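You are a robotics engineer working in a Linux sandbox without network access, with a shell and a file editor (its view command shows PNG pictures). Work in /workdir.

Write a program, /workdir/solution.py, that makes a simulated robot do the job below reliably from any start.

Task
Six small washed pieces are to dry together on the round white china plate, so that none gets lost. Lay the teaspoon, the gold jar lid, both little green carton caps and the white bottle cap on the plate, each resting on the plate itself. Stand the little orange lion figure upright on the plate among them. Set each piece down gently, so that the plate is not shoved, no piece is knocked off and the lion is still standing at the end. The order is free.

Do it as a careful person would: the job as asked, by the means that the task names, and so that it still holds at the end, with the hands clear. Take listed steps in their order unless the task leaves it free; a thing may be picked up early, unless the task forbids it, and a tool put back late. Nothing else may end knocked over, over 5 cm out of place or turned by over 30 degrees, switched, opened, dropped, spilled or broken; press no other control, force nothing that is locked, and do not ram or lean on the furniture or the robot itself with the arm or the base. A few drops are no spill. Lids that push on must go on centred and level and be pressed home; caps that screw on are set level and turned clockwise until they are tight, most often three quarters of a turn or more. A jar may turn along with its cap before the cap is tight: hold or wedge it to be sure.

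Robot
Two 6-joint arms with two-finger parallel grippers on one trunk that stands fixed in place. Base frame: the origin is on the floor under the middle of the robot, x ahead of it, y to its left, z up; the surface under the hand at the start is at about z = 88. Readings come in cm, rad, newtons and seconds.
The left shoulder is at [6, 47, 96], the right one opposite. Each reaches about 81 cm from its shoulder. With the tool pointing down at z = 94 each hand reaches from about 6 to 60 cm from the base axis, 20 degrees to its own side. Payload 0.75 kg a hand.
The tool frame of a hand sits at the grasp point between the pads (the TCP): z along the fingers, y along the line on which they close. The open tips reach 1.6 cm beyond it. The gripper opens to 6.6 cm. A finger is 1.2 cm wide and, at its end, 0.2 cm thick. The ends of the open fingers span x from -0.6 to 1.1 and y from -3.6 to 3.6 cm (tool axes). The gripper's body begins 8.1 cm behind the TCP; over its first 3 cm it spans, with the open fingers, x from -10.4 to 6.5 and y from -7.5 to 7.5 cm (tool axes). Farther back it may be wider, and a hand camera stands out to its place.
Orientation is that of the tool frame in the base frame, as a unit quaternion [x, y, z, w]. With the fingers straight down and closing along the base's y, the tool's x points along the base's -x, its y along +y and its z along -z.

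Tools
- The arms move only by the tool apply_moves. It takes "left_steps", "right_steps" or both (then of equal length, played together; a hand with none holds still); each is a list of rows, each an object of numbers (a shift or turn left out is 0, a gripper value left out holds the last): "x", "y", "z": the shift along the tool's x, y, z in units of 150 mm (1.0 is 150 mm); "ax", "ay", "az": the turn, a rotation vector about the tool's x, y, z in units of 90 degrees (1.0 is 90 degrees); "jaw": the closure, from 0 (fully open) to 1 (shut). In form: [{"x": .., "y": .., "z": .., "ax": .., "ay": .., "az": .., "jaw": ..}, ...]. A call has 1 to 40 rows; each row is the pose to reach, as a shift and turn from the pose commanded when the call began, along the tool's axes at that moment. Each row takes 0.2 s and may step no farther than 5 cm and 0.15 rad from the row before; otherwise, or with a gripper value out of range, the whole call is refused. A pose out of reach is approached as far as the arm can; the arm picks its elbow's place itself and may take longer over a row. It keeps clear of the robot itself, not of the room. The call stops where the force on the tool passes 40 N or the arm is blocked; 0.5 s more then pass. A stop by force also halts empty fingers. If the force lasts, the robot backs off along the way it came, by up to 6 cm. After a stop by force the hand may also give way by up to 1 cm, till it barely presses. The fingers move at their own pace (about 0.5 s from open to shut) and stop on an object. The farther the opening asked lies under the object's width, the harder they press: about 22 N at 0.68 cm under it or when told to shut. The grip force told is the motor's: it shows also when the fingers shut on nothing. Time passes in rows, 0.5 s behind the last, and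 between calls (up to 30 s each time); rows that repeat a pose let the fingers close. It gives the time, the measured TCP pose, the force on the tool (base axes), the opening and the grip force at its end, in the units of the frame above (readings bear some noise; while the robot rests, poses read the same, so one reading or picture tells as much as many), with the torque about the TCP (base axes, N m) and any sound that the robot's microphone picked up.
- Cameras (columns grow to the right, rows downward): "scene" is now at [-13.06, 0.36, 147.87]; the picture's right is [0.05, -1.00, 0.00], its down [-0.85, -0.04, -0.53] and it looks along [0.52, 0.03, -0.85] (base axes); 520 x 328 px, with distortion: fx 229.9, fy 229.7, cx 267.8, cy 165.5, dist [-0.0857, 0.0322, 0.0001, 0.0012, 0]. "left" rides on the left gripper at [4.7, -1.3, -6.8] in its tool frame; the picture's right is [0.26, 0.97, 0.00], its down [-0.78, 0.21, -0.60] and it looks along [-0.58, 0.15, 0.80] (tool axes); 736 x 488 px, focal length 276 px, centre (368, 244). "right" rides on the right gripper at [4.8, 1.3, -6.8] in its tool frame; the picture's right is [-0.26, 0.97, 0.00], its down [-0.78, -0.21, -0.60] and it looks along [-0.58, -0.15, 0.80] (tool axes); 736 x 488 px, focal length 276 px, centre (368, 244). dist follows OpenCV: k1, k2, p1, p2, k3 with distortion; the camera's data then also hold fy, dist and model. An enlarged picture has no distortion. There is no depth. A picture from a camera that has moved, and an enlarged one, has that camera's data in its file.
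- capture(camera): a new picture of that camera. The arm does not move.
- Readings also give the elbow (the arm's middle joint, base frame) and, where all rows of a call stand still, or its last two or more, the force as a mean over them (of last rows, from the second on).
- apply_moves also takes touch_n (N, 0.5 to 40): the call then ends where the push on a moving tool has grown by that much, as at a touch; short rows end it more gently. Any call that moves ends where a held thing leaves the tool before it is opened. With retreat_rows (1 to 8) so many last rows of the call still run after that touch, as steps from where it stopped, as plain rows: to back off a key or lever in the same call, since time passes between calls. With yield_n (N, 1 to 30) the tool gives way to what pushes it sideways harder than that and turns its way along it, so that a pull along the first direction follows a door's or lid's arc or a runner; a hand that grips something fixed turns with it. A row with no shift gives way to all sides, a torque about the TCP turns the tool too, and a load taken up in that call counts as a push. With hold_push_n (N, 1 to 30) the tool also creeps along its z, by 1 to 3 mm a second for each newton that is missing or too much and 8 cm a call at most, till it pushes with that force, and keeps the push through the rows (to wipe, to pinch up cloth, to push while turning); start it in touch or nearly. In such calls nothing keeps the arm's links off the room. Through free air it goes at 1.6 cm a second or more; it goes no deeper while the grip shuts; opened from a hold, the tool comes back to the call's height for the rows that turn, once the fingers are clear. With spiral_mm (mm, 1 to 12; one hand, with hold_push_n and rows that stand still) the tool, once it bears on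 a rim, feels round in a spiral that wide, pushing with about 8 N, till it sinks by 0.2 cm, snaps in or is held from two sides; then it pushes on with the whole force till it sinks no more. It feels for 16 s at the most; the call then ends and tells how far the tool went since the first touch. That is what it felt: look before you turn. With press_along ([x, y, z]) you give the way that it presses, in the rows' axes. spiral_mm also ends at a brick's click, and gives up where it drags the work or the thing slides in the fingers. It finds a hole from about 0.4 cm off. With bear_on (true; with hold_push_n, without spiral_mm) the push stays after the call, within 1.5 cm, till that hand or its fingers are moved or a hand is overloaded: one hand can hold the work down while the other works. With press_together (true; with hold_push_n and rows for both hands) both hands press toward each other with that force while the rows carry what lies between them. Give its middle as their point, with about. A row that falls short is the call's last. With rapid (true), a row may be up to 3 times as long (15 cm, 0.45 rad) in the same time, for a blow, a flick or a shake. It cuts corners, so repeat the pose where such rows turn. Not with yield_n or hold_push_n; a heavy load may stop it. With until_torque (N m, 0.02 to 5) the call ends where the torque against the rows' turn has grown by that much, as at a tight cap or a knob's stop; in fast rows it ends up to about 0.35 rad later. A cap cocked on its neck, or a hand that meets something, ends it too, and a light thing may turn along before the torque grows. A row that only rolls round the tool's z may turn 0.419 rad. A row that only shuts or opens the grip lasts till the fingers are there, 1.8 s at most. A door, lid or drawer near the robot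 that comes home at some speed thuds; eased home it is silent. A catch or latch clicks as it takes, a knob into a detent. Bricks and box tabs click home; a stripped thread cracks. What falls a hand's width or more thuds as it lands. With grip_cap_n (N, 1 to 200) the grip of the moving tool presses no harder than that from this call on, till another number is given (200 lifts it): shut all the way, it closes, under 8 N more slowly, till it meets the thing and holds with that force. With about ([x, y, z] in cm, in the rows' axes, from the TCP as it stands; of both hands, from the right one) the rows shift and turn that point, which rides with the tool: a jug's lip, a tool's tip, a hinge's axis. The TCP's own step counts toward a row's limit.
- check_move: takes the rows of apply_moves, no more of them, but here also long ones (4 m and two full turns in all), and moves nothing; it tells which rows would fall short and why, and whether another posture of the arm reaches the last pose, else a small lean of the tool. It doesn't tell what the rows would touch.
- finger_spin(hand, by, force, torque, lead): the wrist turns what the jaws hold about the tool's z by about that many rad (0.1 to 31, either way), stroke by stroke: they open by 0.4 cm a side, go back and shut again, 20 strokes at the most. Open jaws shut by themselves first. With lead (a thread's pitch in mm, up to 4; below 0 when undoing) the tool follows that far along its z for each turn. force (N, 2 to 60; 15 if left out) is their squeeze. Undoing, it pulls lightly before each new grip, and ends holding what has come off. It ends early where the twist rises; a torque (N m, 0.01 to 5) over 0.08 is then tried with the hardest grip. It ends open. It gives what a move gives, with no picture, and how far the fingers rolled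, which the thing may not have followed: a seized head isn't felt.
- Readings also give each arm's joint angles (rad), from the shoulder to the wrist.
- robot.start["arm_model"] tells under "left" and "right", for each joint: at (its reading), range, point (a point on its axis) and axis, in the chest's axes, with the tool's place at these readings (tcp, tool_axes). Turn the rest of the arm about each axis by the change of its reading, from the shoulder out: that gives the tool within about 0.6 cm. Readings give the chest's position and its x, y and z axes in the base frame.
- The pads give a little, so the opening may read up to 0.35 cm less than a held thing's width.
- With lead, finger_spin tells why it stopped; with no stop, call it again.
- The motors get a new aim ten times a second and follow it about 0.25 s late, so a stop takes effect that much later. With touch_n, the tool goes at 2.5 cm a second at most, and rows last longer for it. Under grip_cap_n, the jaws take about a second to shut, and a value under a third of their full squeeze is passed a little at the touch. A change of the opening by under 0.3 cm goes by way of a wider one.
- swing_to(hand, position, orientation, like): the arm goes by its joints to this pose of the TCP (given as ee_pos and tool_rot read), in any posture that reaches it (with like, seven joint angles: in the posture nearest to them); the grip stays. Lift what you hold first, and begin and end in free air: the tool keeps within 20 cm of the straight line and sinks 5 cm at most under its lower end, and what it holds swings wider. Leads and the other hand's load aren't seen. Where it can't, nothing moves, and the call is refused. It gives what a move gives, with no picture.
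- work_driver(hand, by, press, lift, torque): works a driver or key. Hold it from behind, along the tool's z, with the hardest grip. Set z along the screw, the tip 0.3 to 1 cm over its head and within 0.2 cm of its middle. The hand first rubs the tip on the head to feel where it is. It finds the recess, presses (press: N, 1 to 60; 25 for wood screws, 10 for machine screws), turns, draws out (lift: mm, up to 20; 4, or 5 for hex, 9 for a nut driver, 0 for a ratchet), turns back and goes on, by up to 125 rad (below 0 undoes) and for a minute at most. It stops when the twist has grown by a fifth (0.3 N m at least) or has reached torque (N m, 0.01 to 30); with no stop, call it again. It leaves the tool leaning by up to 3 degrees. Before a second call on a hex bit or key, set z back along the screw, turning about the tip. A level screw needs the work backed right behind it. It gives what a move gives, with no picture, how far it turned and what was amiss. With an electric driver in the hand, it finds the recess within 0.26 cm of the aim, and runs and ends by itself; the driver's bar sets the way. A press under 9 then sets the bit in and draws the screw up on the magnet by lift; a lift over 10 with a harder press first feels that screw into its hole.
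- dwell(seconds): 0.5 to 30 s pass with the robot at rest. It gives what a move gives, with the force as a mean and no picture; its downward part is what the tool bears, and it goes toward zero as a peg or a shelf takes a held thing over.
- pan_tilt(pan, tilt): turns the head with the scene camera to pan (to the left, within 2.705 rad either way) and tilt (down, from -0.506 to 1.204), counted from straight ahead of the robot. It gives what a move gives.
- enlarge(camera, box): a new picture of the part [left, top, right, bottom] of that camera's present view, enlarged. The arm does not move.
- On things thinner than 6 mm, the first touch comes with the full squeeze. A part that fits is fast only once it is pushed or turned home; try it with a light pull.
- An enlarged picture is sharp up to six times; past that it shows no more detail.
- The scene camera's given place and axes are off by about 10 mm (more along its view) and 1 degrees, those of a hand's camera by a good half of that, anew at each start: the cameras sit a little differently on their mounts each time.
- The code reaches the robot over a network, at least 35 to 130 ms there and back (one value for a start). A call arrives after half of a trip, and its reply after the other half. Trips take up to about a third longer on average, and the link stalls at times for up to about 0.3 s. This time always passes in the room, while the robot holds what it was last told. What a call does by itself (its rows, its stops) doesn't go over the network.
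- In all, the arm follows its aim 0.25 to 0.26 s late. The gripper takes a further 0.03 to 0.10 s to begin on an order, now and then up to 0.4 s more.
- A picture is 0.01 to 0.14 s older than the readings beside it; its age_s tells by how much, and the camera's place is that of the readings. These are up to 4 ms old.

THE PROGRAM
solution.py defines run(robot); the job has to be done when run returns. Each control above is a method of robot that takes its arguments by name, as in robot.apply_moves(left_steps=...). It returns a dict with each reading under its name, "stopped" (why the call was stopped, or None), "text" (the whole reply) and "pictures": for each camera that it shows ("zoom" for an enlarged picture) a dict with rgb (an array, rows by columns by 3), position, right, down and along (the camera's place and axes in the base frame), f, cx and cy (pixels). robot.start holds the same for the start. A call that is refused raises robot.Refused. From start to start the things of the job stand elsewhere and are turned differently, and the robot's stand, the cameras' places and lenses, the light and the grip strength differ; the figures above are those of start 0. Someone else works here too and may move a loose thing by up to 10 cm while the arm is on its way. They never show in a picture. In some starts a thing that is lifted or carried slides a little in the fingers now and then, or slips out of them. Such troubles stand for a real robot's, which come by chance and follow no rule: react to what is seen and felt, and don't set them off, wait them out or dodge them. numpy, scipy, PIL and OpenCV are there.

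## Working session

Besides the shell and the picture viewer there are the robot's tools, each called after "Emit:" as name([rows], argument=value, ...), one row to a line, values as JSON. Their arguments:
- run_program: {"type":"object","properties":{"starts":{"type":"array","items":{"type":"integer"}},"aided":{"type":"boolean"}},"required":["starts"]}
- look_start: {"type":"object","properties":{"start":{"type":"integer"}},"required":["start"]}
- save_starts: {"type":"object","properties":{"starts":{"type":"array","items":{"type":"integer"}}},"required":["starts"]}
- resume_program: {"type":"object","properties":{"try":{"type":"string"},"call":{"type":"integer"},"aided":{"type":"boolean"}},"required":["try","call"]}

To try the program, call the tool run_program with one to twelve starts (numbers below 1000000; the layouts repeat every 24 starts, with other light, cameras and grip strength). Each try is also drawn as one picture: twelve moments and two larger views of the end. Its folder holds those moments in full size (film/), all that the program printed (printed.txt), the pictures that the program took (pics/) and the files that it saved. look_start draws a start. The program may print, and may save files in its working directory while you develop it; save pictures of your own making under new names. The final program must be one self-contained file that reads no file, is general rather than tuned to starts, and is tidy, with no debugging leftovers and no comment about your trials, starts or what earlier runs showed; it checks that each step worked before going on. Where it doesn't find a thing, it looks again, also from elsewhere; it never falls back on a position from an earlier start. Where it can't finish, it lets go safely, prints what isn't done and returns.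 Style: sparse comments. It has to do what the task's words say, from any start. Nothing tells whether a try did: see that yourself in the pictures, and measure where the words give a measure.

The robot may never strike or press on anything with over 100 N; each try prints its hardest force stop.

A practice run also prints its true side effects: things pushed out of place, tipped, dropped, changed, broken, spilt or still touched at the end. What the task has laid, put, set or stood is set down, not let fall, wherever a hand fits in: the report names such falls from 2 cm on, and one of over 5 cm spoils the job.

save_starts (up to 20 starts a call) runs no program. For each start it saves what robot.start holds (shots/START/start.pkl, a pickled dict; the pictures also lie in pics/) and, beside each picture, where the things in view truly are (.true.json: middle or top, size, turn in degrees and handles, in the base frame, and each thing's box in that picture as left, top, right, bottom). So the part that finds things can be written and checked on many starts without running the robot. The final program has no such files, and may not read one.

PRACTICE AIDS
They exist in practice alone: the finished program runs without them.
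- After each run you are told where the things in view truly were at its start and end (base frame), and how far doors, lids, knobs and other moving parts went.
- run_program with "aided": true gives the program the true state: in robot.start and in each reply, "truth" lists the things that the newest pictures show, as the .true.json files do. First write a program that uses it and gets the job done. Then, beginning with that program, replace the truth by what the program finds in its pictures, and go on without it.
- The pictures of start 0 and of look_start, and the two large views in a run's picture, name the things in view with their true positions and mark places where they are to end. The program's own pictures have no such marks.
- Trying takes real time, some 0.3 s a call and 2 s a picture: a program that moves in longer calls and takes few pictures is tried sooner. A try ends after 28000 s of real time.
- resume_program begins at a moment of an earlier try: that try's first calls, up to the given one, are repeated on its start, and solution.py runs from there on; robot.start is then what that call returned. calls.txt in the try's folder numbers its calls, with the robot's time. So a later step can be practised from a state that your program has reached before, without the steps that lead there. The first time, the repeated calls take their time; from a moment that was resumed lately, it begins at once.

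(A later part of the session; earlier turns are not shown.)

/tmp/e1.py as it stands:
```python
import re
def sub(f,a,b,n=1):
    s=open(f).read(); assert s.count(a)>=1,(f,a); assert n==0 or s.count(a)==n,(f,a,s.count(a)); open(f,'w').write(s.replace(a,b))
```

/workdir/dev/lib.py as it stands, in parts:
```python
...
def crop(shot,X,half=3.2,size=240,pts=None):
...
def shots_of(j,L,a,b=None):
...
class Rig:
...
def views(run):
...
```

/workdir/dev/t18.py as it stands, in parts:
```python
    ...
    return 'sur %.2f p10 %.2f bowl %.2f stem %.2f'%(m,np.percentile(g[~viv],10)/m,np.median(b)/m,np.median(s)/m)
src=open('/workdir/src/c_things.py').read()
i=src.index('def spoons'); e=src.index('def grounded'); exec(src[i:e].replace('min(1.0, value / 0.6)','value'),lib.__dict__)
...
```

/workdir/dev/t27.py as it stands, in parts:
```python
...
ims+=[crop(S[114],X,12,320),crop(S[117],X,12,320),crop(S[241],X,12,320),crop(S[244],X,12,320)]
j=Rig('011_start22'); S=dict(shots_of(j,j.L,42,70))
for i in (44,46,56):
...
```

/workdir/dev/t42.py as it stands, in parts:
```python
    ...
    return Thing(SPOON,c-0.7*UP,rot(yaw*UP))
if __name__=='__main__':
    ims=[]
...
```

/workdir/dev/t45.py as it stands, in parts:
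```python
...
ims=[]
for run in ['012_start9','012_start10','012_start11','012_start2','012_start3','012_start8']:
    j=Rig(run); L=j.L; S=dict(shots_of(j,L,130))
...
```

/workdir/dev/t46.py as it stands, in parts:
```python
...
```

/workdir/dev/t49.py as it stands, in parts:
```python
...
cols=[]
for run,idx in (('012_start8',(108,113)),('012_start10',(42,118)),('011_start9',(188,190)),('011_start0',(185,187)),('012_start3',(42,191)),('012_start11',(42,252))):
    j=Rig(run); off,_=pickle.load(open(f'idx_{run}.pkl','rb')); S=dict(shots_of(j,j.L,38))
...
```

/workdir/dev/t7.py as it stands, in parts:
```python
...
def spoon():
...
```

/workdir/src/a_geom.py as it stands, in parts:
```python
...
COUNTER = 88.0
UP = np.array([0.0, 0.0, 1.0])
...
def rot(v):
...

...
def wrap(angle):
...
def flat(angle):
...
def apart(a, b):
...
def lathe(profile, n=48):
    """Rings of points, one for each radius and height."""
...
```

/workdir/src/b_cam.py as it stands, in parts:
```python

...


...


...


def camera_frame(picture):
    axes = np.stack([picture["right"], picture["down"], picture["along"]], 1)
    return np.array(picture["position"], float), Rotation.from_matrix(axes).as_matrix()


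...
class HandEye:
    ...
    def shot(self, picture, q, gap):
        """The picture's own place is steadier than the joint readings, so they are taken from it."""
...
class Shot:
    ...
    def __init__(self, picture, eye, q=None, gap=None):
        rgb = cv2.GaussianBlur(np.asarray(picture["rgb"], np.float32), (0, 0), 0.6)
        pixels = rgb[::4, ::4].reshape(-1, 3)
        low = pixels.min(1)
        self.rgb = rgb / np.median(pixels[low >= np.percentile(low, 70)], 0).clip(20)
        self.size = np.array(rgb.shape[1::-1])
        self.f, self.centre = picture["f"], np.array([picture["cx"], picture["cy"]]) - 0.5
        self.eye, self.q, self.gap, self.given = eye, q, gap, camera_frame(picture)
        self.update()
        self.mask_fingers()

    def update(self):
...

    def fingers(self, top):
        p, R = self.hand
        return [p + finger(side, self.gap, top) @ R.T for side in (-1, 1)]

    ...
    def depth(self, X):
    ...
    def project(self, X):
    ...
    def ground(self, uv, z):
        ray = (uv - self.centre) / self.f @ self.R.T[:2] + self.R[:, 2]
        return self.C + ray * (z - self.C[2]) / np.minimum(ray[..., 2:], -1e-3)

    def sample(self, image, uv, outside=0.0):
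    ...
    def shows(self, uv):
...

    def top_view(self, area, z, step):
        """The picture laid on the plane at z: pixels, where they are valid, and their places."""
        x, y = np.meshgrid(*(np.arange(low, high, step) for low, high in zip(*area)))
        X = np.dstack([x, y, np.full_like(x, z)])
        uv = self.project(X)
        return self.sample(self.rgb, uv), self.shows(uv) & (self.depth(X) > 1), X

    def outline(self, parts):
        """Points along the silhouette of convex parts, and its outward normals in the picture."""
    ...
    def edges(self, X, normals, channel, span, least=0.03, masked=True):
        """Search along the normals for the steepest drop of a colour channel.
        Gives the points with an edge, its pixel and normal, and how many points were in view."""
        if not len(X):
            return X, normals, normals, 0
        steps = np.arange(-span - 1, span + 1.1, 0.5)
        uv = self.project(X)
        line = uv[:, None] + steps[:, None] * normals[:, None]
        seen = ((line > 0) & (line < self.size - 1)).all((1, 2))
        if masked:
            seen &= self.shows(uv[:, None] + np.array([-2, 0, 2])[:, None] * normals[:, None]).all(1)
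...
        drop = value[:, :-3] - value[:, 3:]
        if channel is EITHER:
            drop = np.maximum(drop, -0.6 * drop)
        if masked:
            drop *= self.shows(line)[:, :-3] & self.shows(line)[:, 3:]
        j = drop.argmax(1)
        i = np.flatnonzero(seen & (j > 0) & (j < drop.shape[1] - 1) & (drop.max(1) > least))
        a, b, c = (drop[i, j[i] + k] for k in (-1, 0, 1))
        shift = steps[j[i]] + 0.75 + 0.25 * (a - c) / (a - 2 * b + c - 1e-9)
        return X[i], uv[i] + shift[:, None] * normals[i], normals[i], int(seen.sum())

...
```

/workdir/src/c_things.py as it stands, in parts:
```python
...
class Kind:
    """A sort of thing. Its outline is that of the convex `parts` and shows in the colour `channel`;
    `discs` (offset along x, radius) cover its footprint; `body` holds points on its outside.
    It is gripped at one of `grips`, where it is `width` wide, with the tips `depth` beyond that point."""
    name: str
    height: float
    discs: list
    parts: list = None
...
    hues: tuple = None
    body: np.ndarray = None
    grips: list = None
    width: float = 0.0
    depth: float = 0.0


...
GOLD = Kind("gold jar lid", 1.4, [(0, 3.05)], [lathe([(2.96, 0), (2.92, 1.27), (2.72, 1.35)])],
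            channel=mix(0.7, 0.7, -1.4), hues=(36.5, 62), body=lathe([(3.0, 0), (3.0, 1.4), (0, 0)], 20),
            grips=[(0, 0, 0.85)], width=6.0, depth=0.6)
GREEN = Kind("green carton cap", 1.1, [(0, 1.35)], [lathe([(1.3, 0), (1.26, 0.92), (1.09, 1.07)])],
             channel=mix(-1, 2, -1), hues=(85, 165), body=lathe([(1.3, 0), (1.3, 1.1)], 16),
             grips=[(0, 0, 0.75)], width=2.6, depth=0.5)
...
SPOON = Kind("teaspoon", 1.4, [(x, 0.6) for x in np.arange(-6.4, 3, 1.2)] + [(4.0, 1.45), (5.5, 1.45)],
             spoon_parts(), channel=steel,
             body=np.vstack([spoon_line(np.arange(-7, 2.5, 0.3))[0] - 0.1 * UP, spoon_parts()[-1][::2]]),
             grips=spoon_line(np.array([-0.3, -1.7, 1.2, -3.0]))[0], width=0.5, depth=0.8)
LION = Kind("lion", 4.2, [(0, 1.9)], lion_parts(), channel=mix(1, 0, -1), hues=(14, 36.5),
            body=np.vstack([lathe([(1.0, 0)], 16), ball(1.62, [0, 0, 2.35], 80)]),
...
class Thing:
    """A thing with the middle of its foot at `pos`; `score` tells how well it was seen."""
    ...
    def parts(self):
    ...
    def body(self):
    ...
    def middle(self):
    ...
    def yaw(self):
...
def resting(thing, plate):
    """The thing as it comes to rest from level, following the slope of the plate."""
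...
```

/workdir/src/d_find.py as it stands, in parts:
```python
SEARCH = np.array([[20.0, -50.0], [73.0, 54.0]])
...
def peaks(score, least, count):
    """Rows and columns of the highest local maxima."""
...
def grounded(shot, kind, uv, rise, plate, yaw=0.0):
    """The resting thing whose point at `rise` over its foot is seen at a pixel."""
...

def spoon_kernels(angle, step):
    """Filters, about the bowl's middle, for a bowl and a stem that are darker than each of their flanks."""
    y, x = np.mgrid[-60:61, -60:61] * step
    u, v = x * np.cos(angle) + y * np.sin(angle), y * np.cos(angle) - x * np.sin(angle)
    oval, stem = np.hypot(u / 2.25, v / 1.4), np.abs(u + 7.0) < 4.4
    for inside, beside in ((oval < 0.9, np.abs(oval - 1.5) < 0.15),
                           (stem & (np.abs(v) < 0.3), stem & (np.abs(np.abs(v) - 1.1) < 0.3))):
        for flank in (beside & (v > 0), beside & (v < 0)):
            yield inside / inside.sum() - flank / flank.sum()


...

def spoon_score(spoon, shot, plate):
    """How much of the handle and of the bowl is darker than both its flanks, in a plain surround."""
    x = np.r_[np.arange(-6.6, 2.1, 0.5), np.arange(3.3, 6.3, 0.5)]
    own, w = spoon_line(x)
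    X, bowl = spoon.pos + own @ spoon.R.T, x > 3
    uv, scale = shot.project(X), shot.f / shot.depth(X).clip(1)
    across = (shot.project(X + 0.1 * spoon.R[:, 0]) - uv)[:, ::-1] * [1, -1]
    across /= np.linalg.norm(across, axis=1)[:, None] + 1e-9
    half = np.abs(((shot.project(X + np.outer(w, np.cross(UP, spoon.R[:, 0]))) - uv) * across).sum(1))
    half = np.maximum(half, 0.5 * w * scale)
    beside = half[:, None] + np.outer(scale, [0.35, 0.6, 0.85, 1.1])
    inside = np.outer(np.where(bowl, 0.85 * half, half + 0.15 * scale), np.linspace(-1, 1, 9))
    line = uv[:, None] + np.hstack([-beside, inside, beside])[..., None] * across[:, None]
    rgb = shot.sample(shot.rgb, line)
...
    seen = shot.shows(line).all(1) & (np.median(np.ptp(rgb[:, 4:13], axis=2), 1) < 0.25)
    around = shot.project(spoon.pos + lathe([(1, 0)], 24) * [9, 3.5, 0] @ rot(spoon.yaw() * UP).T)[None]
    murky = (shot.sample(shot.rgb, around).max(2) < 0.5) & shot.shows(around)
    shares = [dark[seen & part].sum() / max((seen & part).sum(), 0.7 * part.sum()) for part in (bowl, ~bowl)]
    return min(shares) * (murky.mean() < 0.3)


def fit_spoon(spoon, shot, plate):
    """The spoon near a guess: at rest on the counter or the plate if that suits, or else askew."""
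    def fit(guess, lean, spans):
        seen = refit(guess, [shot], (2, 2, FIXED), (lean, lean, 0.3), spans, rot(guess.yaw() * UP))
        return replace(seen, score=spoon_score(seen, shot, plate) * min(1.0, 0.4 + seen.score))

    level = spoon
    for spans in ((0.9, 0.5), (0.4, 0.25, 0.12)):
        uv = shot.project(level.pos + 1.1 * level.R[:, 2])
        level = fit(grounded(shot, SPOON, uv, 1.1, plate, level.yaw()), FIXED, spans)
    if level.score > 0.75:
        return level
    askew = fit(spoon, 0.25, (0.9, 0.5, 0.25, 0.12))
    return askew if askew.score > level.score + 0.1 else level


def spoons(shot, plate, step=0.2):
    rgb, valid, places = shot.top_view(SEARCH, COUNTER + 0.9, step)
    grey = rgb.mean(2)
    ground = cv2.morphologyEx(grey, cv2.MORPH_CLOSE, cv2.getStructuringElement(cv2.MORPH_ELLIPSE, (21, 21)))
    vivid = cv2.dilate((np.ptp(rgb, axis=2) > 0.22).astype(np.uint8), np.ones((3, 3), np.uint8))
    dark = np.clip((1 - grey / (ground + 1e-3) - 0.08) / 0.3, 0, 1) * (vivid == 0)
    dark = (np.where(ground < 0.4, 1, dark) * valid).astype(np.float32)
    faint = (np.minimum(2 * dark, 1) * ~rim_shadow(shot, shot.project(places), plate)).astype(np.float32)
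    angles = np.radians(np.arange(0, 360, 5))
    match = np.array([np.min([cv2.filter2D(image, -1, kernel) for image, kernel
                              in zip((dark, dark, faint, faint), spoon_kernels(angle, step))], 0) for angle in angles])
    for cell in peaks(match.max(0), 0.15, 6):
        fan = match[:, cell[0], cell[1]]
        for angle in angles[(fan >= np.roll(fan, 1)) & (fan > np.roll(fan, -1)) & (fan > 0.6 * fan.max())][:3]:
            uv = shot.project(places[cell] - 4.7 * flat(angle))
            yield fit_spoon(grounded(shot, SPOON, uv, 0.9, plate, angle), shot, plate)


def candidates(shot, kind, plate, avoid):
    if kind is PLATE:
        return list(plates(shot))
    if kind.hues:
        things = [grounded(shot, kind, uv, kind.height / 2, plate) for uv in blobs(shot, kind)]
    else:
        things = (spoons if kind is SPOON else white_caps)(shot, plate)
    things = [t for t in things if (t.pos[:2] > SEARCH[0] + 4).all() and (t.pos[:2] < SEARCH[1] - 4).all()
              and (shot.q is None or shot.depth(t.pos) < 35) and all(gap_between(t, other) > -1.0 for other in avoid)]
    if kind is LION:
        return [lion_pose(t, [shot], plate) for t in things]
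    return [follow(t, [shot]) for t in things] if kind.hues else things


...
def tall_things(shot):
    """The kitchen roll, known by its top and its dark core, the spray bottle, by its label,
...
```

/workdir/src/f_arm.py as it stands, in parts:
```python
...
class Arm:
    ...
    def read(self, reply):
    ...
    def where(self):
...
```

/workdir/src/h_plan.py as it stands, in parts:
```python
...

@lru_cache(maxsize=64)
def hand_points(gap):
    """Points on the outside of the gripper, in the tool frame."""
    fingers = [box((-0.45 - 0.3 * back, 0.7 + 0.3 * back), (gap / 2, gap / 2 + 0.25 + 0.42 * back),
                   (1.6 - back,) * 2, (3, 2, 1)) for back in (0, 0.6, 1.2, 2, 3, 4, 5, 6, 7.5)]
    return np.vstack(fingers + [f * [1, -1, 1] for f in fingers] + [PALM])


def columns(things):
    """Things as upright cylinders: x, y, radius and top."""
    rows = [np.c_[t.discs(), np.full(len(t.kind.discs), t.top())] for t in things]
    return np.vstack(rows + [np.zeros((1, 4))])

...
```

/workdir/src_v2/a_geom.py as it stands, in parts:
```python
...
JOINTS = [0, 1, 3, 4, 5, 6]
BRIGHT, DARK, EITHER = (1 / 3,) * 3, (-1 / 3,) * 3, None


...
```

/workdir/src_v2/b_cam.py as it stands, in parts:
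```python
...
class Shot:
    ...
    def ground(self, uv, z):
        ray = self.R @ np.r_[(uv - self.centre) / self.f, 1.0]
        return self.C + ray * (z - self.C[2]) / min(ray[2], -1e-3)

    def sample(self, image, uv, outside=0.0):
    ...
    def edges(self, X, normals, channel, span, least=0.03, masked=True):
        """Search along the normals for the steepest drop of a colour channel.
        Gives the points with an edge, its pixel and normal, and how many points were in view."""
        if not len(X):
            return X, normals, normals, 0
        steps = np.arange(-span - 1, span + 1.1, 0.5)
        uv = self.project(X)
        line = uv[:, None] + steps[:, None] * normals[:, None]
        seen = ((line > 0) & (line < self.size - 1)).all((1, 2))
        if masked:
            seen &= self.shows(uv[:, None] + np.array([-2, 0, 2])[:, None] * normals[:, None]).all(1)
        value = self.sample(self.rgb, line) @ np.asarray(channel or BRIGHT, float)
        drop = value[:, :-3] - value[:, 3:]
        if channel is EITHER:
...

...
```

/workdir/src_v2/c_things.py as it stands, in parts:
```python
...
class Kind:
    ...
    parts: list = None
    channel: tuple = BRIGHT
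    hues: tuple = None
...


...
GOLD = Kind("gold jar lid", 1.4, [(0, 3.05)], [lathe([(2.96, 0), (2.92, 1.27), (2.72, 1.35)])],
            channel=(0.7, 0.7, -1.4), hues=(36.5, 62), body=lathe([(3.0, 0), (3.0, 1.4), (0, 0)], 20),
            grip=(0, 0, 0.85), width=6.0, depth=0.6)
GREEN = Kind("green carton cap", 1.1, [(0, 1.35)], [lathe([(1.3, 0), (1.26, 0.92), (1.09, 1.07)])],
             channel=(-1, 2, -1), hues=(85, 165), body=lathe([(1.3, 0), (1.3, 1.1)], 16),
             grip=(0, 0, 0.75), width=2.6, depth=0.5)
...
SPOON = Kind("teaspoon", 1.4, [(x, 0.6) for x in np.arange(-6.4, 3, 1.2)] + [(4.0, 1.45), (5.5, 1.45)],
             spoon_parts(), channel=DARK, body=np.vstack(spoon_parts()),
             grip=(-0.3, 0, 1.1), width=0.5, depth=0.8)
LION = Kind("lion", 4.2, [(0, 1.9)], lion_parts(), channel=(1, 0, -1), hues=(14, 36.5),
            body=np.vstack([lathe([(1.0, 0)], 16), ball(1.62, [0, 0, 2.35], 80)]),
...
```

View /workdir/m1.png

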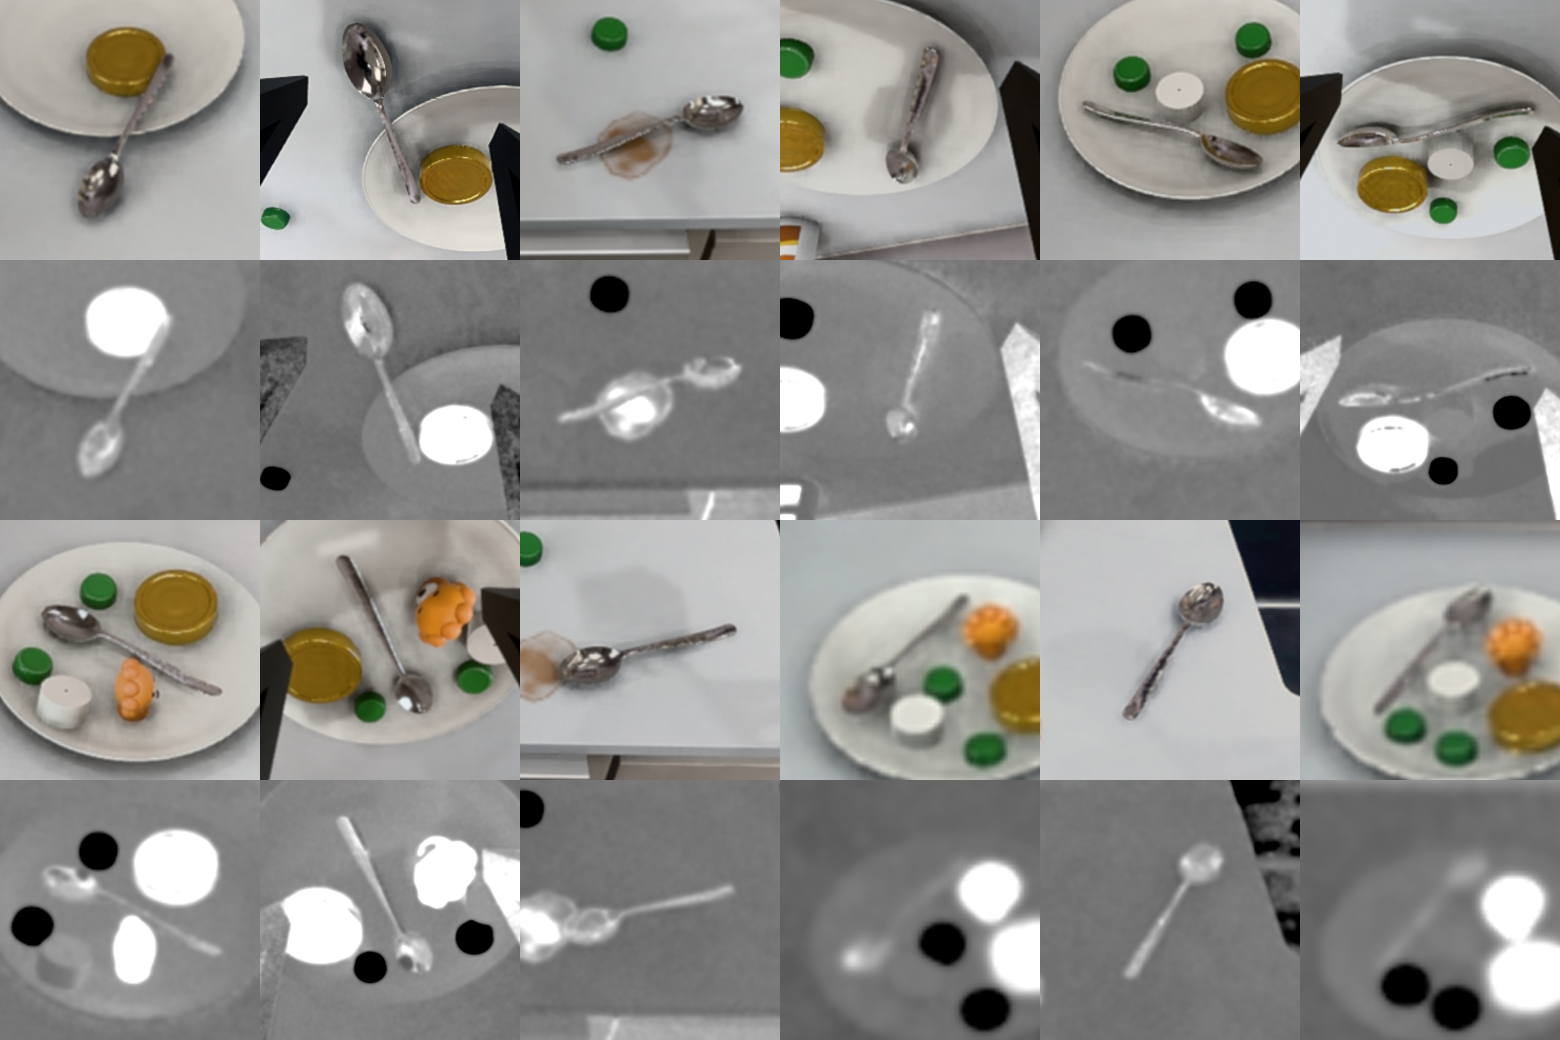

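```bash
cd /workdir/src; grep -n "DARK\|BRIGHT\|EITHER\|channel" *.py; cat > /tmp/e4.py <<'E'
exec(open('/tmp/e1.py').read())
sub('a_geom.py','BRIGHT, DARK, EITHER = (1 / 3,) * 3, (-1 / 3,) * 3, None\n','')
f='b_cam.py'
sub(f,'''def camera_frame(picture):''','''def mix(*weights):
    return lambda rgb: rgb @ np.array(weights)


BRIGHT, DARK, EITHER = mix(1 / 3, 1 / 3, 1 / 3), mix(-1 / 3, -1 / 3, -1 / 3), None
SP = dict(w=3.0, d=0.5, top=0.12)  # dev


def steel(rgb):
    """Polished steel is dark and, unlike a shadow, mirrors the room's warm tones; vivid colours count as ground."""
    warmth = np.log((rgb[..., 0] + 0.08) / (rgb[..., 1] + 0.08)).clip(-0.03, SP['top'])
    plain = np.clip((0.3 - np.ptp(rgb, axis=-1)) / 0.12, 0, 1)
    return plain * (SP['w'] * warmth + SP['d'] * (0.9 - rgb.mean(-1)))


def camera_frame(picture):''')
sub(f,"value = self.sample(self.rgb, line) @ np.asarray(channel or BRIGHT, float)","value = (channel or BRIGHT)(self.sample(self.rgb, line))")
f='c_things.py'
sub(f,"channel: tuple = BRIGHT","channel: object = BRIGHT")
sub(f,"channel=(0.7, 0.7, -1.4)","channel=mix(0.7, 0.7, -1.4)")
sub(f,"channel=(-1, 2, -1)","channel=mix(-1, 2, -1)")
sub(f,"channel=(1, 0, -1)","channel=mix(1, 0, -1)")
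sub(f,"channel=DARK,","channel=steel,")
f='d_find.py'
s=open(f).read()
a=s.index('    rgb = shot.sample(shot.rgb, line)\n'); b=s.index('    around = shot.project(')
s=s[:a]+'''    rgb = shot.sample(shot.rgb, line)
    value = steel(rgb)
    core = np.sort(value[:, 4:13], 1)
    flank = np.maximum(value[:, :4].min(1), value[:, 13:].min(1))
    dark = np.clip((np.where(bowl, core[:, SP.get('k', 3)], core[:, 7]) - flank - SP.get('a', 0.06)) / SP.get('b', 0.08), 0, 1)
    seen = shot.shows(line).all(1) & (np.median(np.ptp(rgb[:, 4:13], axis=2), 1) < 0.25)
'''+s[b:]
open(f,'w').write(s)
E
python /tmp/e4.py; cd ../dev; export OMP_NUM_THREADS=1 OPENBLAS_NUM_THREADS=1; cat > t50.py <<'E'
from lib import *
import os
def data():
    out=[]
    for run in ['012_start8','011_start9','012_start3','012_start11','012_start10','011_start22','011_start0','012_start2']:
        last=None; n=0
        for i,s,pl,t,T,off in views(run):
            if run=='012_start8' and i>160: break
            c=resting(Thing(SPOON,np.r_[t['centre'][:2]+off,88],rot(UP*np.radians(t['yaw']))),pl)
            if s.shows(s.project(c.body())[None]).mean()<(0.99 if s.q is None else 0.8) or (s.q is not None and s.depth(c.pos)>35): continue
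            key=(tuple(t['centre']),s.q is None)
            n=n+1 if key==last else 0; last=key
            if n<2 or s.q is not None or n%4==0: out.append((run,i,s,pl,c,t))
    return out
if __name__=='__main__':
    D=data(); print(len(D),sum(d[2].q is None for d in D))
    for v in eval(sys.argv[1]):
        SP.update(v); rng=np.random.default_rng(0); R=[]
        for run,i,s,pl,c,t in D:
            f=fit_spoon(replace(c,pos=c.pos+np.r_[rng.normal(0,0.4,2),0],R=rot(rng.normal(0,0.05)*UP)@c.R),s,pl)
            r=fit_spoon(replace(c,R=rot(np.pi*UP)@c.R),s,pl)
            R.append([s.q is None,*((f.pos+1.1*f.R[:,2]-c.pos-1.1*c.R[:,2])@c.R)[:2],np.degrees(wrap(f.yaw()-c.yaw())),f.score,r.score])
        R=np.array(R,float)
        for k in (1,0):
            a=R[R[:,0]==k]; print(v,'tile' if k else 'hand','err90',np.percentile(abs(a[:,1:4]),90,axis=0),'score',np.percentile(a[:,4],[0,10,50]),'rev',np.percentile(a[:,5],[50,90,100]),'margin',np.percentile(a[:,4]-a[:,5],[0,10]))
E
python t50.py "[dict(w=0,d=1),dict(w=3,d=0.5),dict(w=3,d=0.25),dict(w=2,d=0.6),dict(w=4,d=0.4)]"
```

```text
a_geom.py:20:BRIGHT, DARK, EITHER = (1 / 3,) * 3, (-1 / 3,) * 3, None
b_cam.py:163:    def edges(self, X, normals, channel, span, least=0.03, masked=True):
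b_cam.py:164:        """Search along the normals for the steepest drop of a colour channel.
b_cam.py:174:        value = self.sample(self.rgb, line) @ np.asarray(channel or BRIGHT, float)
b_cam.py:176:        if channel is EITHER:
c_things.py:5:    """A sort of thing. Its outline is that of the convex `parts` and shows in the colour `channel`;
c_things.py:12:    channel: tuple = BRIGHT
c_things.py:57:            channel=(0.7, 0.7, -1.4), hues=(36.5, 62), body=lathe([(3.0, 0), (3.0, 1.4), (0, 0)], 20),
c_things.py:60:             channel=(-1, 2, -1), hues=(85, 165), body=lathe([(1.3, 0), (1.3, 1.1)], 16),
c_things.py:63:             channel=EITHER, body=lathe([(1.7, 0), (1.7, 1.8)], 16),
c_things.py:66:             spoon_parts(), channel=DARK,
c_things.py:69:LION = Kind("lion", 4.2, [(0, 1.9)], lion_parts(), channel=(1, 0, -1), hues=(14, 36.5),
d_find.py:23:            X, uv, normals, count = shot.edges(*outline, thing.kind.channel, pixels)
e_cal.py:48:                X, uv, normals, _ = shot.edges(*finger_outline(shot), DARK, span or 10, 0.15, masked=False)
e_cal.py:52:                    X, uv, normals, _ = shot.edges(*shot.outline(thing.parts()), thing.kind.channel, span)
82 55
{'w': 0, 'd': 1} tile err90 [0.4  0.26 4.09] score [0.43 0.77 0.93] rev [0.59 0.78 0.87] margin [0.01 0.12]
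{'w': 0, 'd': 1} hand err90 [0.51 0.33 4.42] score [0.   0.15 0.74] rev [0.   0.54 0.71] margin [-0.31 -0.01]
{'w': 3, 'd': 0.5} tile err90 [0.25 0.23 4.62] score [0.   0.82 1.  ] rev [0.21 0.66 0.81] margin [-0.    0.31]
{'w': 3, 'd': 0.5} hand err90 [0.57 0.24 8.3 ] score [0.   0.23 0.85] rev [0.   0.4  0.64] margin [0.   0.09]
{'w': 3, 'd': 0.25} tile err90 [0.28 0.24 4.89] score [0.   0.63 0.98] rev [0.   0.27 0.59] margin [0.   0.45]
{'w': 3, 'd': 0.25} hand err90 [0.51 0.19 7.3 ] score [0.   0.21 0.83] rev [0.   0.08 0.4 ] margin [0.   0.17]
{'w': 2, 'd': 0.6} tile err90 [0.26 0.24 4.51] score [0.12 0.77 1.  ] rev [0.38 0.73 0.82] margin [0.1  0.21]
{'w': 2, 'd': 0.6} hand err90 [0.53 0.25 6.86] score [0.   0.16 0.82] rev [0.   0.46 0.55] margin [-0.22  0.05]
{'w': 4, 'd': 0.4} tile err90 [0.24 0.23 4.85] score [0.   0.78 1.  ] rev [0.14 0.55 0.75] margin [0.   0.44]
{'w': 4, 'd': 0.4} hand err90 [0.48 0.22 6.9 ] score [0.   0.2  0.86] rev [0.   0.29 0.58] margin [0.   0.17]
```

```bash
cd /workdir/dev; export OMP_NUM_THREADS=1 OPENBLAS_NUM_THREADS=1; cat > t51.py <<'E'
from t50 import *
D=data(); SP.update(eval(sys.argv[1])); rng=np.random.default_rng(0); R=[]
for run,i,s,pl,c,t in D:
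    f=fit_spoon(replace(c,pos=c.pos+np.r_[rng.normal(0,0.4,2),0],R=rot(rng.normal(0,0.05)*UP)@c.R),s,pl)
    R.append((f.score,run,i,s,f,t,spoon_score(f,s,pl),np.degrees(wrap(f.yaw()-c.yaw()))))
R.sort(key=lambda r:r[0]); cols=[]
for sc,run,i,s,f,t,ss,dy in R[:12]:
    a=crop(s,f.middle(),9,260,s.outline(f.parts())[0][::2]); rgb=s.rgb; s.rgb=np.dstack([0.3+2*steel(rgb)]*3); b=crop(s,f.middle(),9,260); s.rgb=rgb
    cv2.putText(b,f'{run} {i} t{t["tilt"]}',(3,14),0,0.45,(255,255,0),1); cv2.putText(b,f'{sc:.2f} ss{ss:.2f} dy{dy:.0f}',(3,30),0,0.45,(255,255,0),1); cols.append(np.vstack([a,b]))
cv2.imwrite('/workdir/m1.png',cv2.cvtColor(np.vstack([np.hstack(cols[:6]),np.hstack(cols[6:])]),cv2.COLOR_RGB2BGR))
E
python t51.py "dict(w=3.5,d=0.45)"
```

```text
(no output)
```

View /workdir/m1.png

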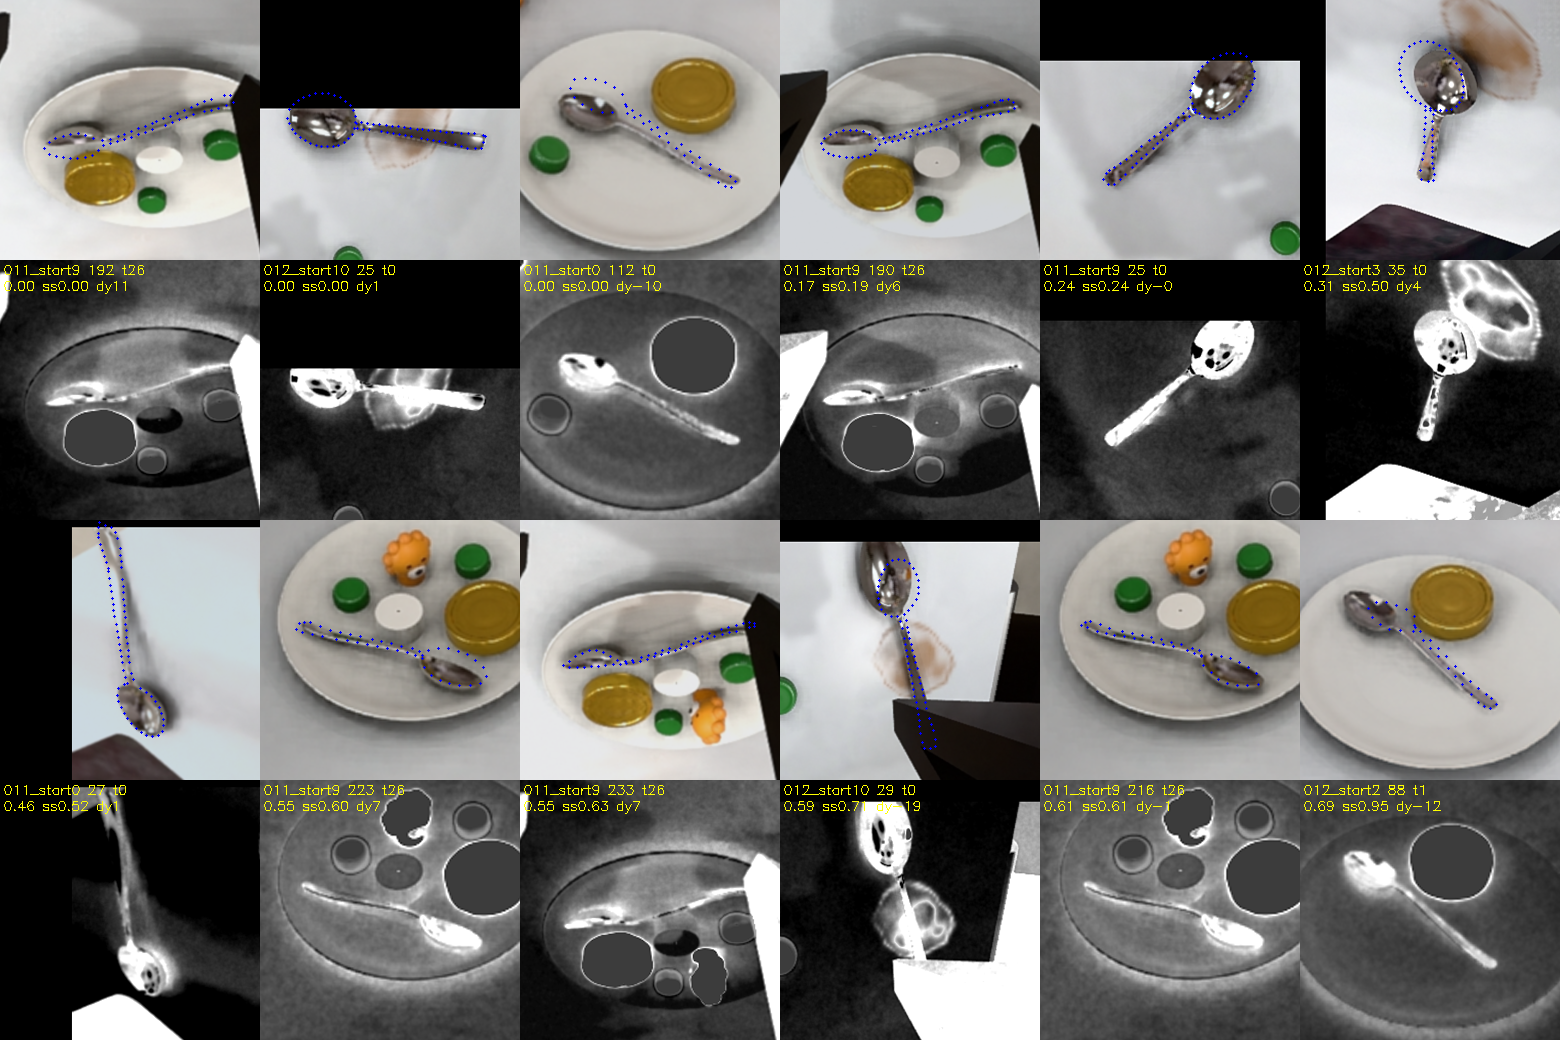

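```bash
cd /workdir/src; cat > /tmp/e5.py <<'E'
exec(open('/tmp/e1.py').read())
f='b_cam.py'
s=open(f).read()
a=s.index('def mix('); b=s.index('def camera_frame(')
s=s[:a]+'''def mix(*weights):
    return lambda rgb: rgb @ np.float32(weights)


BRIGHT, DARK, EITHER = mix(1 / 3, 1 / 3, 1 / 3), mix(-1 / 3, -1 / 3, -1 / 3), mix(1 / 3, 1 / 3, 1 / 3)
SP = dict(w=3.5, d=0.45, top=0.12, cap=0.45, dil=5, close=5)  # dev


def steel(rgb):
    """Polished steel is dark and, unlike a shadow, mirrors the room's warm tones; vivid colours count as ground."""
    warmth = np.log((rgb[..., 0] + 0.08) / (rgb[..., 1] + 0.08)).clip(-0.03, SP['top'])
    value = np.minimum(SP['w'] * warmth + SP['d'] * (0.9 - rgb.mean(2)), SP['cap'])
    vivid = cv2.dilate(np.clip((np.ptp(rgb, axis=2) - SP.get('v', 0.25)) / 0.1, 0, 1), np.ones((SP['dil'],) * 2, np.uint8))
    return cv2.morphologyEx(value * (1 - vivid), cv2.MORPH_CLOSE, np.ones((SP['close'],) * 2, np.uint8))


'''+s[b:]
open(f,'w').write(s)
sub(f,"value = (channel or BRIGHT)(self.sample(self.rgb, line))","value = self.sample(self.layer(channel), line)")
sub(f,'''        self.size = np.array(rgb.shape[1::-1])
''','''        self.size, self.layers = np.array(rgb.shape[1::-1]), {}
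''')
sub(f,'''    def fingers(self, top):''','''    def layer(self, channel):
        if channel not in self.layers:
            self.layers[channel] = channel(self.rgb)
        return self.layers[channel]

    def fingers(self, top):''')
sub('d_find.py','''    value = steel(rgb)
    core''','''    value = shot.sample(shot.layer(steel), line)
    core''')
E
python /tmp/e5.py; cd ../dev; export OMP_NUM_THREADS=1 OPENBLAS_NUM_THREADS=1; sed -i 's/SP.update(v); rng/SP.update(v); [d[2].layers.clear() for d in D]; rng/' t50.py; sed -i 's/0.3+2\*steel(rgb)/0.3+2*s.layer(steel)/' t51.py
python t50.py "[dict(),dict(close=1),dict(close=3,cap=0.35),dict(cap=0.3),dict(cap=0.6),dict(cap=0.4,k=2),dict(k=3,a=0.04,b=0.06),dict(d=0.3),dict(d=0.6)]"
```

```text
82 55
{} tile err90 [0.24 0.21 3.36] score [0.19 0.8  1.  ] rev [0.08 0.63 0.73] margin [0.19 0.34]
{} hand err90 [0.51 0.29 4.66] score [0.   0.35 0.85] rev [0.   0.37 0.58] margin [0.   0.27]
{'close': 1} tile err90 [0.24 0.21 4.19] score [0.54 0.86 1.  ] rev [0.14 0.69 0.76] margin [0.24 0.31]
{'close': 1} hand err90 [0.44 0.24 3.86] score [0.   0.22 0.85] rev [0.   0.44 0.58] margin [0.   0.14]
{'close': 3, 'cap': 0.35} tile err90 [0.25 0.17 2.3 ] score [0.53 0.78 1.  ] rev [0.17 0.54 0.61] margin [0.18 0.41]
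{'close': 3, 'cap': 0.35} hand err90 [0.54 0.27 3.52] score [0.   0.18 0.85] rev [0.   0.31 0.5 ] margin [0.   0.08]
{'cap': 0.3} tile err90 [0.27 0.15 1.99] score [0.42 0.76 0.99] rev [0.16 0.49 0.57] margin [0.2  0.37]
{'cap': 0.3} hand err90 [0.53 0.45 3.73] score [0.   0.17 0.7 ] rev [0.   0.28 0.55] margin [-0.01  0.05]
{'cap': 0.6} tile err90 [0.26 0.22 4.59] score [0.23 0.85 1.  ] rev [0.13 0.68 0.78] margin [0.22 0.28]
{'cap': 0.6} hand err90 [0.51 0.3  3.97] score [0.   0.15 0.87] rev [0.   0.38 0.6 ] margin [0.   0.08]
{'cap': 0.4, 'k': 2} tile err90 [0.24 0.19 3.22] score [0.52 0.75 1.  ] rev [0.   0.31 0.7 ] margin [0.3  0.59]
{'cap': 0.4, 'k': 2} hand err90 [0.44 0.21 4.59] score [0.   0.15 0.8 ] rev [0.   0.14 0.37] margin [0.   0.15]
{'k': 3, 'a': 0.04, 'b': 0.06} tile err90 [0.24 0.19 3.22] score [0.57 0.84 1.  ] rev [0.24 0.73 0.78] margin [0.16 0.26]
{'k': 3, 'a': 0.04, 'b': 0.06} hand err90 [0.44 0.21 4.59] score [0.   0.18 0.83] rev [0.   0.4  0.54] margin [-0.03  0.04]
{'d': 0.3} tile err90 [0.23 0.19 3.94] score [0.58 0.87 1.  ] rev [0.14 0.63 0.79] margin [0.21 0.37]
{'d': 0.3} hand err90 [0.41 0.24 4.83] score [0.   0.22 0.87] rev [0.   0.29 0.49] margin [-0.    0.16]
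{'d': 0.6} tile err90 [0.28 0.18 2.44] score [0.   0.82 1.  ] rev [0.43 0.69 0.74] margin [-0.34  0.24]
{'d': 0.6} hand err90 [0.53 0.28 4.39] score [0.   0.18 0.85] rev [0.   0.48 0.58] margin [-0.2   0.03]
```

```bash
cd /workdir/src; cat > /tmp/e6.py <<'E'
exec(open('/tmp/e1.py').read())
f='b_cam.py'
s=open(f).read()
a=s.index('SP = dict('); b=s.index('def camera_frame(')
s=s[:a]+'''

def steel(rgb):
    """Polished steel is dark and, unlike a shadow, mirrors the room's warm tones; vivid colours count as ground."""
    warmth = np.log((rgb[..., 0] + 0.08) / (rgb[..., 1] + 0.08)).clip(-0.03, 0.12)
    value = np.minimum(3.5 * warmth + 0.42 * (0.9 - rgb.mean(2)), 0.37)
    vivid = cv2.dilate(np.clip((np.ptp(rgb, axis=2) - 0.25) / 0.1, 0, 1), np.ones((5, 5), np.uint8))
    return cv2.morphologyEx(value * (1 - vivid), cv2.MORPH_CLOSE, np.ones((3, 3), np.uint8))


'''+s[b:]
open(f,'w').write(s)
sub(f,'''    def top_view(self, area, z, step):''','''    def top_view(self, area, z, step, channel=None):''')
sub(f,'''        return self.sample(self.rgb, uv), self.shows(uv) & (self.depth(X) > 1), X
''','''        image = self.layer(channel) if channel else self.rgb
        return self.sample(image, uv), self.shows(uv) & (self.depth(X) > 1), X
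''')
sub(f,'''        ray = (uv - self.centre) / self.f @ self.R.T[:2] + self.R[:, 2]
        return self.C + ray * (z - self.C[2]) / np.minimum(ray[..., 2:], -1e-3)
''','''        ray = self.R @ np.r_[(uv - self.centre) / self.f, 1.0]
        return self.C + ray * (z - self.C[2]) / min(ray[2], -1e-3)
''')
f='d_find.py'
s=open(f).read()
a=s.index('def spoon_kernels('); b=s.index('def spoon_score(')
s=s[:a]+'''@lru_cache
def spoon_kernels(angle, step):
    """Filters, about the bowl's middle, for a bowl and a stem that stand out from each of their flanks."""
    y, x = np.mgrid[-48:49, -48:49] * step
    u, v = x * np.cos(angle) + y * np.sin(angle), y * np.cos(angle) - x * np.sin(angle)
    oval, stem = np.hypot(u / 2.25, v / 1.4), np.abs(u + 7.0) < 4.4
    parts = ((oval < 0.9, np.abs(oval - 1.5) < 0.15), (stem & (np.abs(v) < 0.3), stem & (np.abs(np.abs(v) - 1.1) < 0.3)))
    return [np.float32(inside / inside.sum() - flank / flank.sum())
            for inside, beside in parts for flank in (beside & (v > 0), beside & (v < 0))]


'''+s[b:]
a=s.index('    rgb = shot.sample(shot.rgb, line)\n'); b=s.index('def fit_spoon(')
s=s[:a]+'''    value = shot.sample(shot.layer(steel), line)
    core, flank = np.sort(value[:, 4:13], 1), np.maximum(value[:, :4].min(1), value[:, 13:].min(1))
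    clear = np.clip((np.where(bowl, core[:, 2], core[:, 7]) - flank - 0.05) / 0.07, 0, 1)
    seen = shot.shows(line).all(1) & (np.ptp(shot.sample(shot.rgb, uv[None])[0], axis=1) < 0.25)
    around = shot.project(spoon.pos + lathe([(1, 0)], 24) * [9, 3.5, 0] @ rot(spoon.yaw() * UP).T)[None]
    murky = (shot.sample(shot.rgb, around).max(2) < 0.5) & shot.shows(around)
    shares = [clear[seen & part].sum() / max((seen & part).sum(), 0.7 * part.sum()) for part in (bowl, ~bowl)]
    return min(shares) * (murky.mean() < 0.3)


'''+s[b:]
a=s.index('def spoons('); b=s.index('def candidates(')
s=s[:a]+'''def spoons(shot, plate, step=0.25):
    value, valid, places = shot.top_view(SEARCH, COUNTER + 0.9, step, steel)
    value = np.float32(np.where(valid, value, np.median(value[valid]) if valid.any() else 0))
    angles = np.radians(np.arange(0, 360, 5))
    match = np.array([np.min([cv2.filter2D(value, -1, kernel) for kernel in spoon_kernels(angle, step)], 0)
                      for angle in angles])
    for cell in peaks(match.max(0), 0.03, 6):
        angle = angles[match[:, cell[0], cell[1]].argmax()]
        uv = shot.project(places[cell] - 4.7 * flat(angle))
        yield fit_spoon(grounded(shot, SPOON, uv, 0.9, plate, angle), shot, plate)


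'''+s[b:]
open(f,'w').write(s)
sub(f,"is darker than both its flanks, in a plain surround","stands out from both its flanks, in a plain surround")
E
python /tmp/e6.py; cd ../dev; export OMP_NUM_THREADS=1 OPENBLAS_NUM_THREADS=1; python t46.py; cat > t52.py <<'E'
from lib import *
for run in sys.argv[1:]:
    j=Rig(run); tall=tall_things(dict(shots_of(j,j.L,38,39))[39]); tr=[];fa=[];hand=[];hf=[]
    for i,s,pl,t,T,off in views(run):
        if run=='012_start8' and i>165: break
        if s.q is not None and i<42 and i%4!=1 and i%4!=0: continue
        cs=candidates(s,SPOON,pl,tall)
        e=[apart(c.middle(),t['centre'][:2]+off)<1.5 and abs(wrap(c.yaw()-np.radians(t['yaw'])))<0.3 for c in cs]
        a=max([c.score for c,k in zip(cs,e) if k]+[0]); b=max([c.score for c,k in zip(cs,e) if not k]+[0])
        if s.q is None: tr.append(a)
        elif a: hand.append(a)
        if b>0.4: c=[c for c in cs if c.score==b][0]; fa.append((i,'T' if s.q is None else 'H',round(float(b),2),np.round(c.pos[:2]).tolist()))
    print(run,'tiles',np.array(tr).reshape(-1,3).max(1),'hand',np.array(hand),'false',fa,flush=True)
E
(timeout 550 python t52.py 012_start8 011_start9 012_start3 012_start2 & timeout 550 python t52.py 012_start11 012_start10 011_start22 011_start0; wait)
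```

```text
<plate 47.66,5.59,88.00 yaw0 tilt0 s1.00>
106 [<teasp 38.55,3.70,88.89 yaw156 tilt10 s0.98>] 1.7
107 [<teasp 37.39,4.41,88.86 yaw157 tilt10 s0.40> <teasp 35.80,4.93,88.83 yaw-17 tilt7 s0.00>] 1.5
108 [<teasp 38.40,3.84,88.86 yaw157 tilt10 s1.00> <teasp 41.95,2.33,89.36 yaw168 tilt22 s0.22>] 1.5
111 [<teasp 38.34,3.70,88.89 yaw155 tilt10 s0.73> <teasp 39.70,3.88,89.15 yaw-33 tilt31 s0.22>] 1.4
113 [<teasp 38.38,3.82,88.93 yaw156 tilt10 s0.81> <teasp 39.41,3.21,89.08 yaw-27 tilt4 s0.52>] 1.4
115 [<teasp 38.83,3.86,88.98 yaw151 tilt14 s0.51> <teasp 42.55,3.42,89.24 yaw112 tilt2 s0.06>] 1.5
121 [<teasp 43.68,2.13,89.48 yaw147 tilt30 s0.37> <teasp 40.11,2.98,89.04 yaw-22 tilt5 s0.00>] 1.5
(111, 113) <teasp 38.37,3.67,89.12 yaw157 tilt17 s0.67> [38.27  3.85 89.79] [-13.6    9.86]
(111, 115) <teasp 38.33,3.79,89.16 yaw157 tilt15 s0.64> [38.22  3.93 89.84] [-13.6    6.67]
(113, 121) <teasp 38.36,3.67,89.09 yaw157 tilt17 s0.66> [38.28  3.85 89.76] [-12.35  10.87]
(111, 113, 107, 108) <teasp 38.36,3.70,89.14 yaw157 tilt15 s0.70> [38.26  3.86 89.81] [-13.07   8.16]
truth middle 38.27 3.88 89.9 yaw 157 tilt 15
[30.  10.  95.   0.3  0.4  0.2]
[30.  10.  95.  -1.3 -0.4 -0.3]
(np.float64(0.5064336005361698), np.float64(-0.21781234393747634), np.float64(0.0101370888377811))
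[(0, np.float64(0.8), np.float64(0.72)), (1, np.float64(1.9), np.float64(0.3)), (1, np.float64(2.0), np.float64(0.4)), (1, np.float64(2.1), np.float64(0.5)), (1, np.float64(2.2), np.float64(0.58)), (1, np.float64(2.2), np.float64(0.65)), (1, np.float64(2.3), np.float64(0.72))]
[]
012_start8 tiles [1. 1. 1. 1. 1.] hand [0.64 0.81 0.51 0.82 0.24] false [(113, 'H', 0.52, [39.0, 3.0]), (149, 'T', 0.44, [37.0, 5.0]), (153, 'H', 0.56, [39.0, 3.0])]
012_start11 tiles [1.   1.   1.   0.98 0.85 0.9  0.86 0.89 1.   1.   0.99 1.  ] hand [0.32] false [(214, 'T', 0.43, [59.0, 12.0])]
011_start9 tiles [1.   1.   1.   1.   0.69 0.64 0.68 0.55 0.54 0.54 0.52] hand [0.24 0.63] false []
012_start10 tiles [0.87 0.87 0.92 0.92 0.92 0.88 0.99 0.98] hand [0.44 0.75 0.88 0.95 0.8 ] false [(29, 'H', 0.42, [36.0, -19.0]), (89, 'T', 0.53, [56.0, 6.0]), (118, 'H', 0.5, [56.0, 6.0]), (124, 'H', 0.54, [52.0, 11.0]), (153, 'T', 0.52, [56.0, 6.0]), (154, 'T', 0.5, [57.0, 5.0]), (187, 'T', 0.44, [56.0, 6.0]), (237, 'T', 0.5, [57.0, 5.0])]
012_start3 tiles [1. 1. 1. 1. 1. 1. 1.] hand [0.16] false [(66, 'T', 0.45, [31.0, -14.0]), (67, 'T', 0.51, [31.0, -15.0]), (89, 'T', 0.45, [52.0, 12.0]), (113, 'T', 0.49, [51.0, 12.0]), (139, 'T', 0.41, [52.0, 12.0])]
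011_start22 tiles [1.   0.99 0.97 0.99 1.   1.   1.   1.   1.   1.   1.  ] hand [] false [(97, 'T', 0.51, [28.0, -15.0]), (98, 'T', 0.46, [28.0, -15.0]), (241, 'T', 0.57, [48.0, -6.0]), (242, 'T', 0.45, [48.0, -6.0])]
012_start2 tiles [1. 1. 1. 1. 1. 1. 1.] hand [0.87 0.36] false [(113, 'T', 0.41, [41.0, -8.0])]
011_start0 tiles [1. 1. 1. 1. 1. 1. 1.] hand [1.] false []
```

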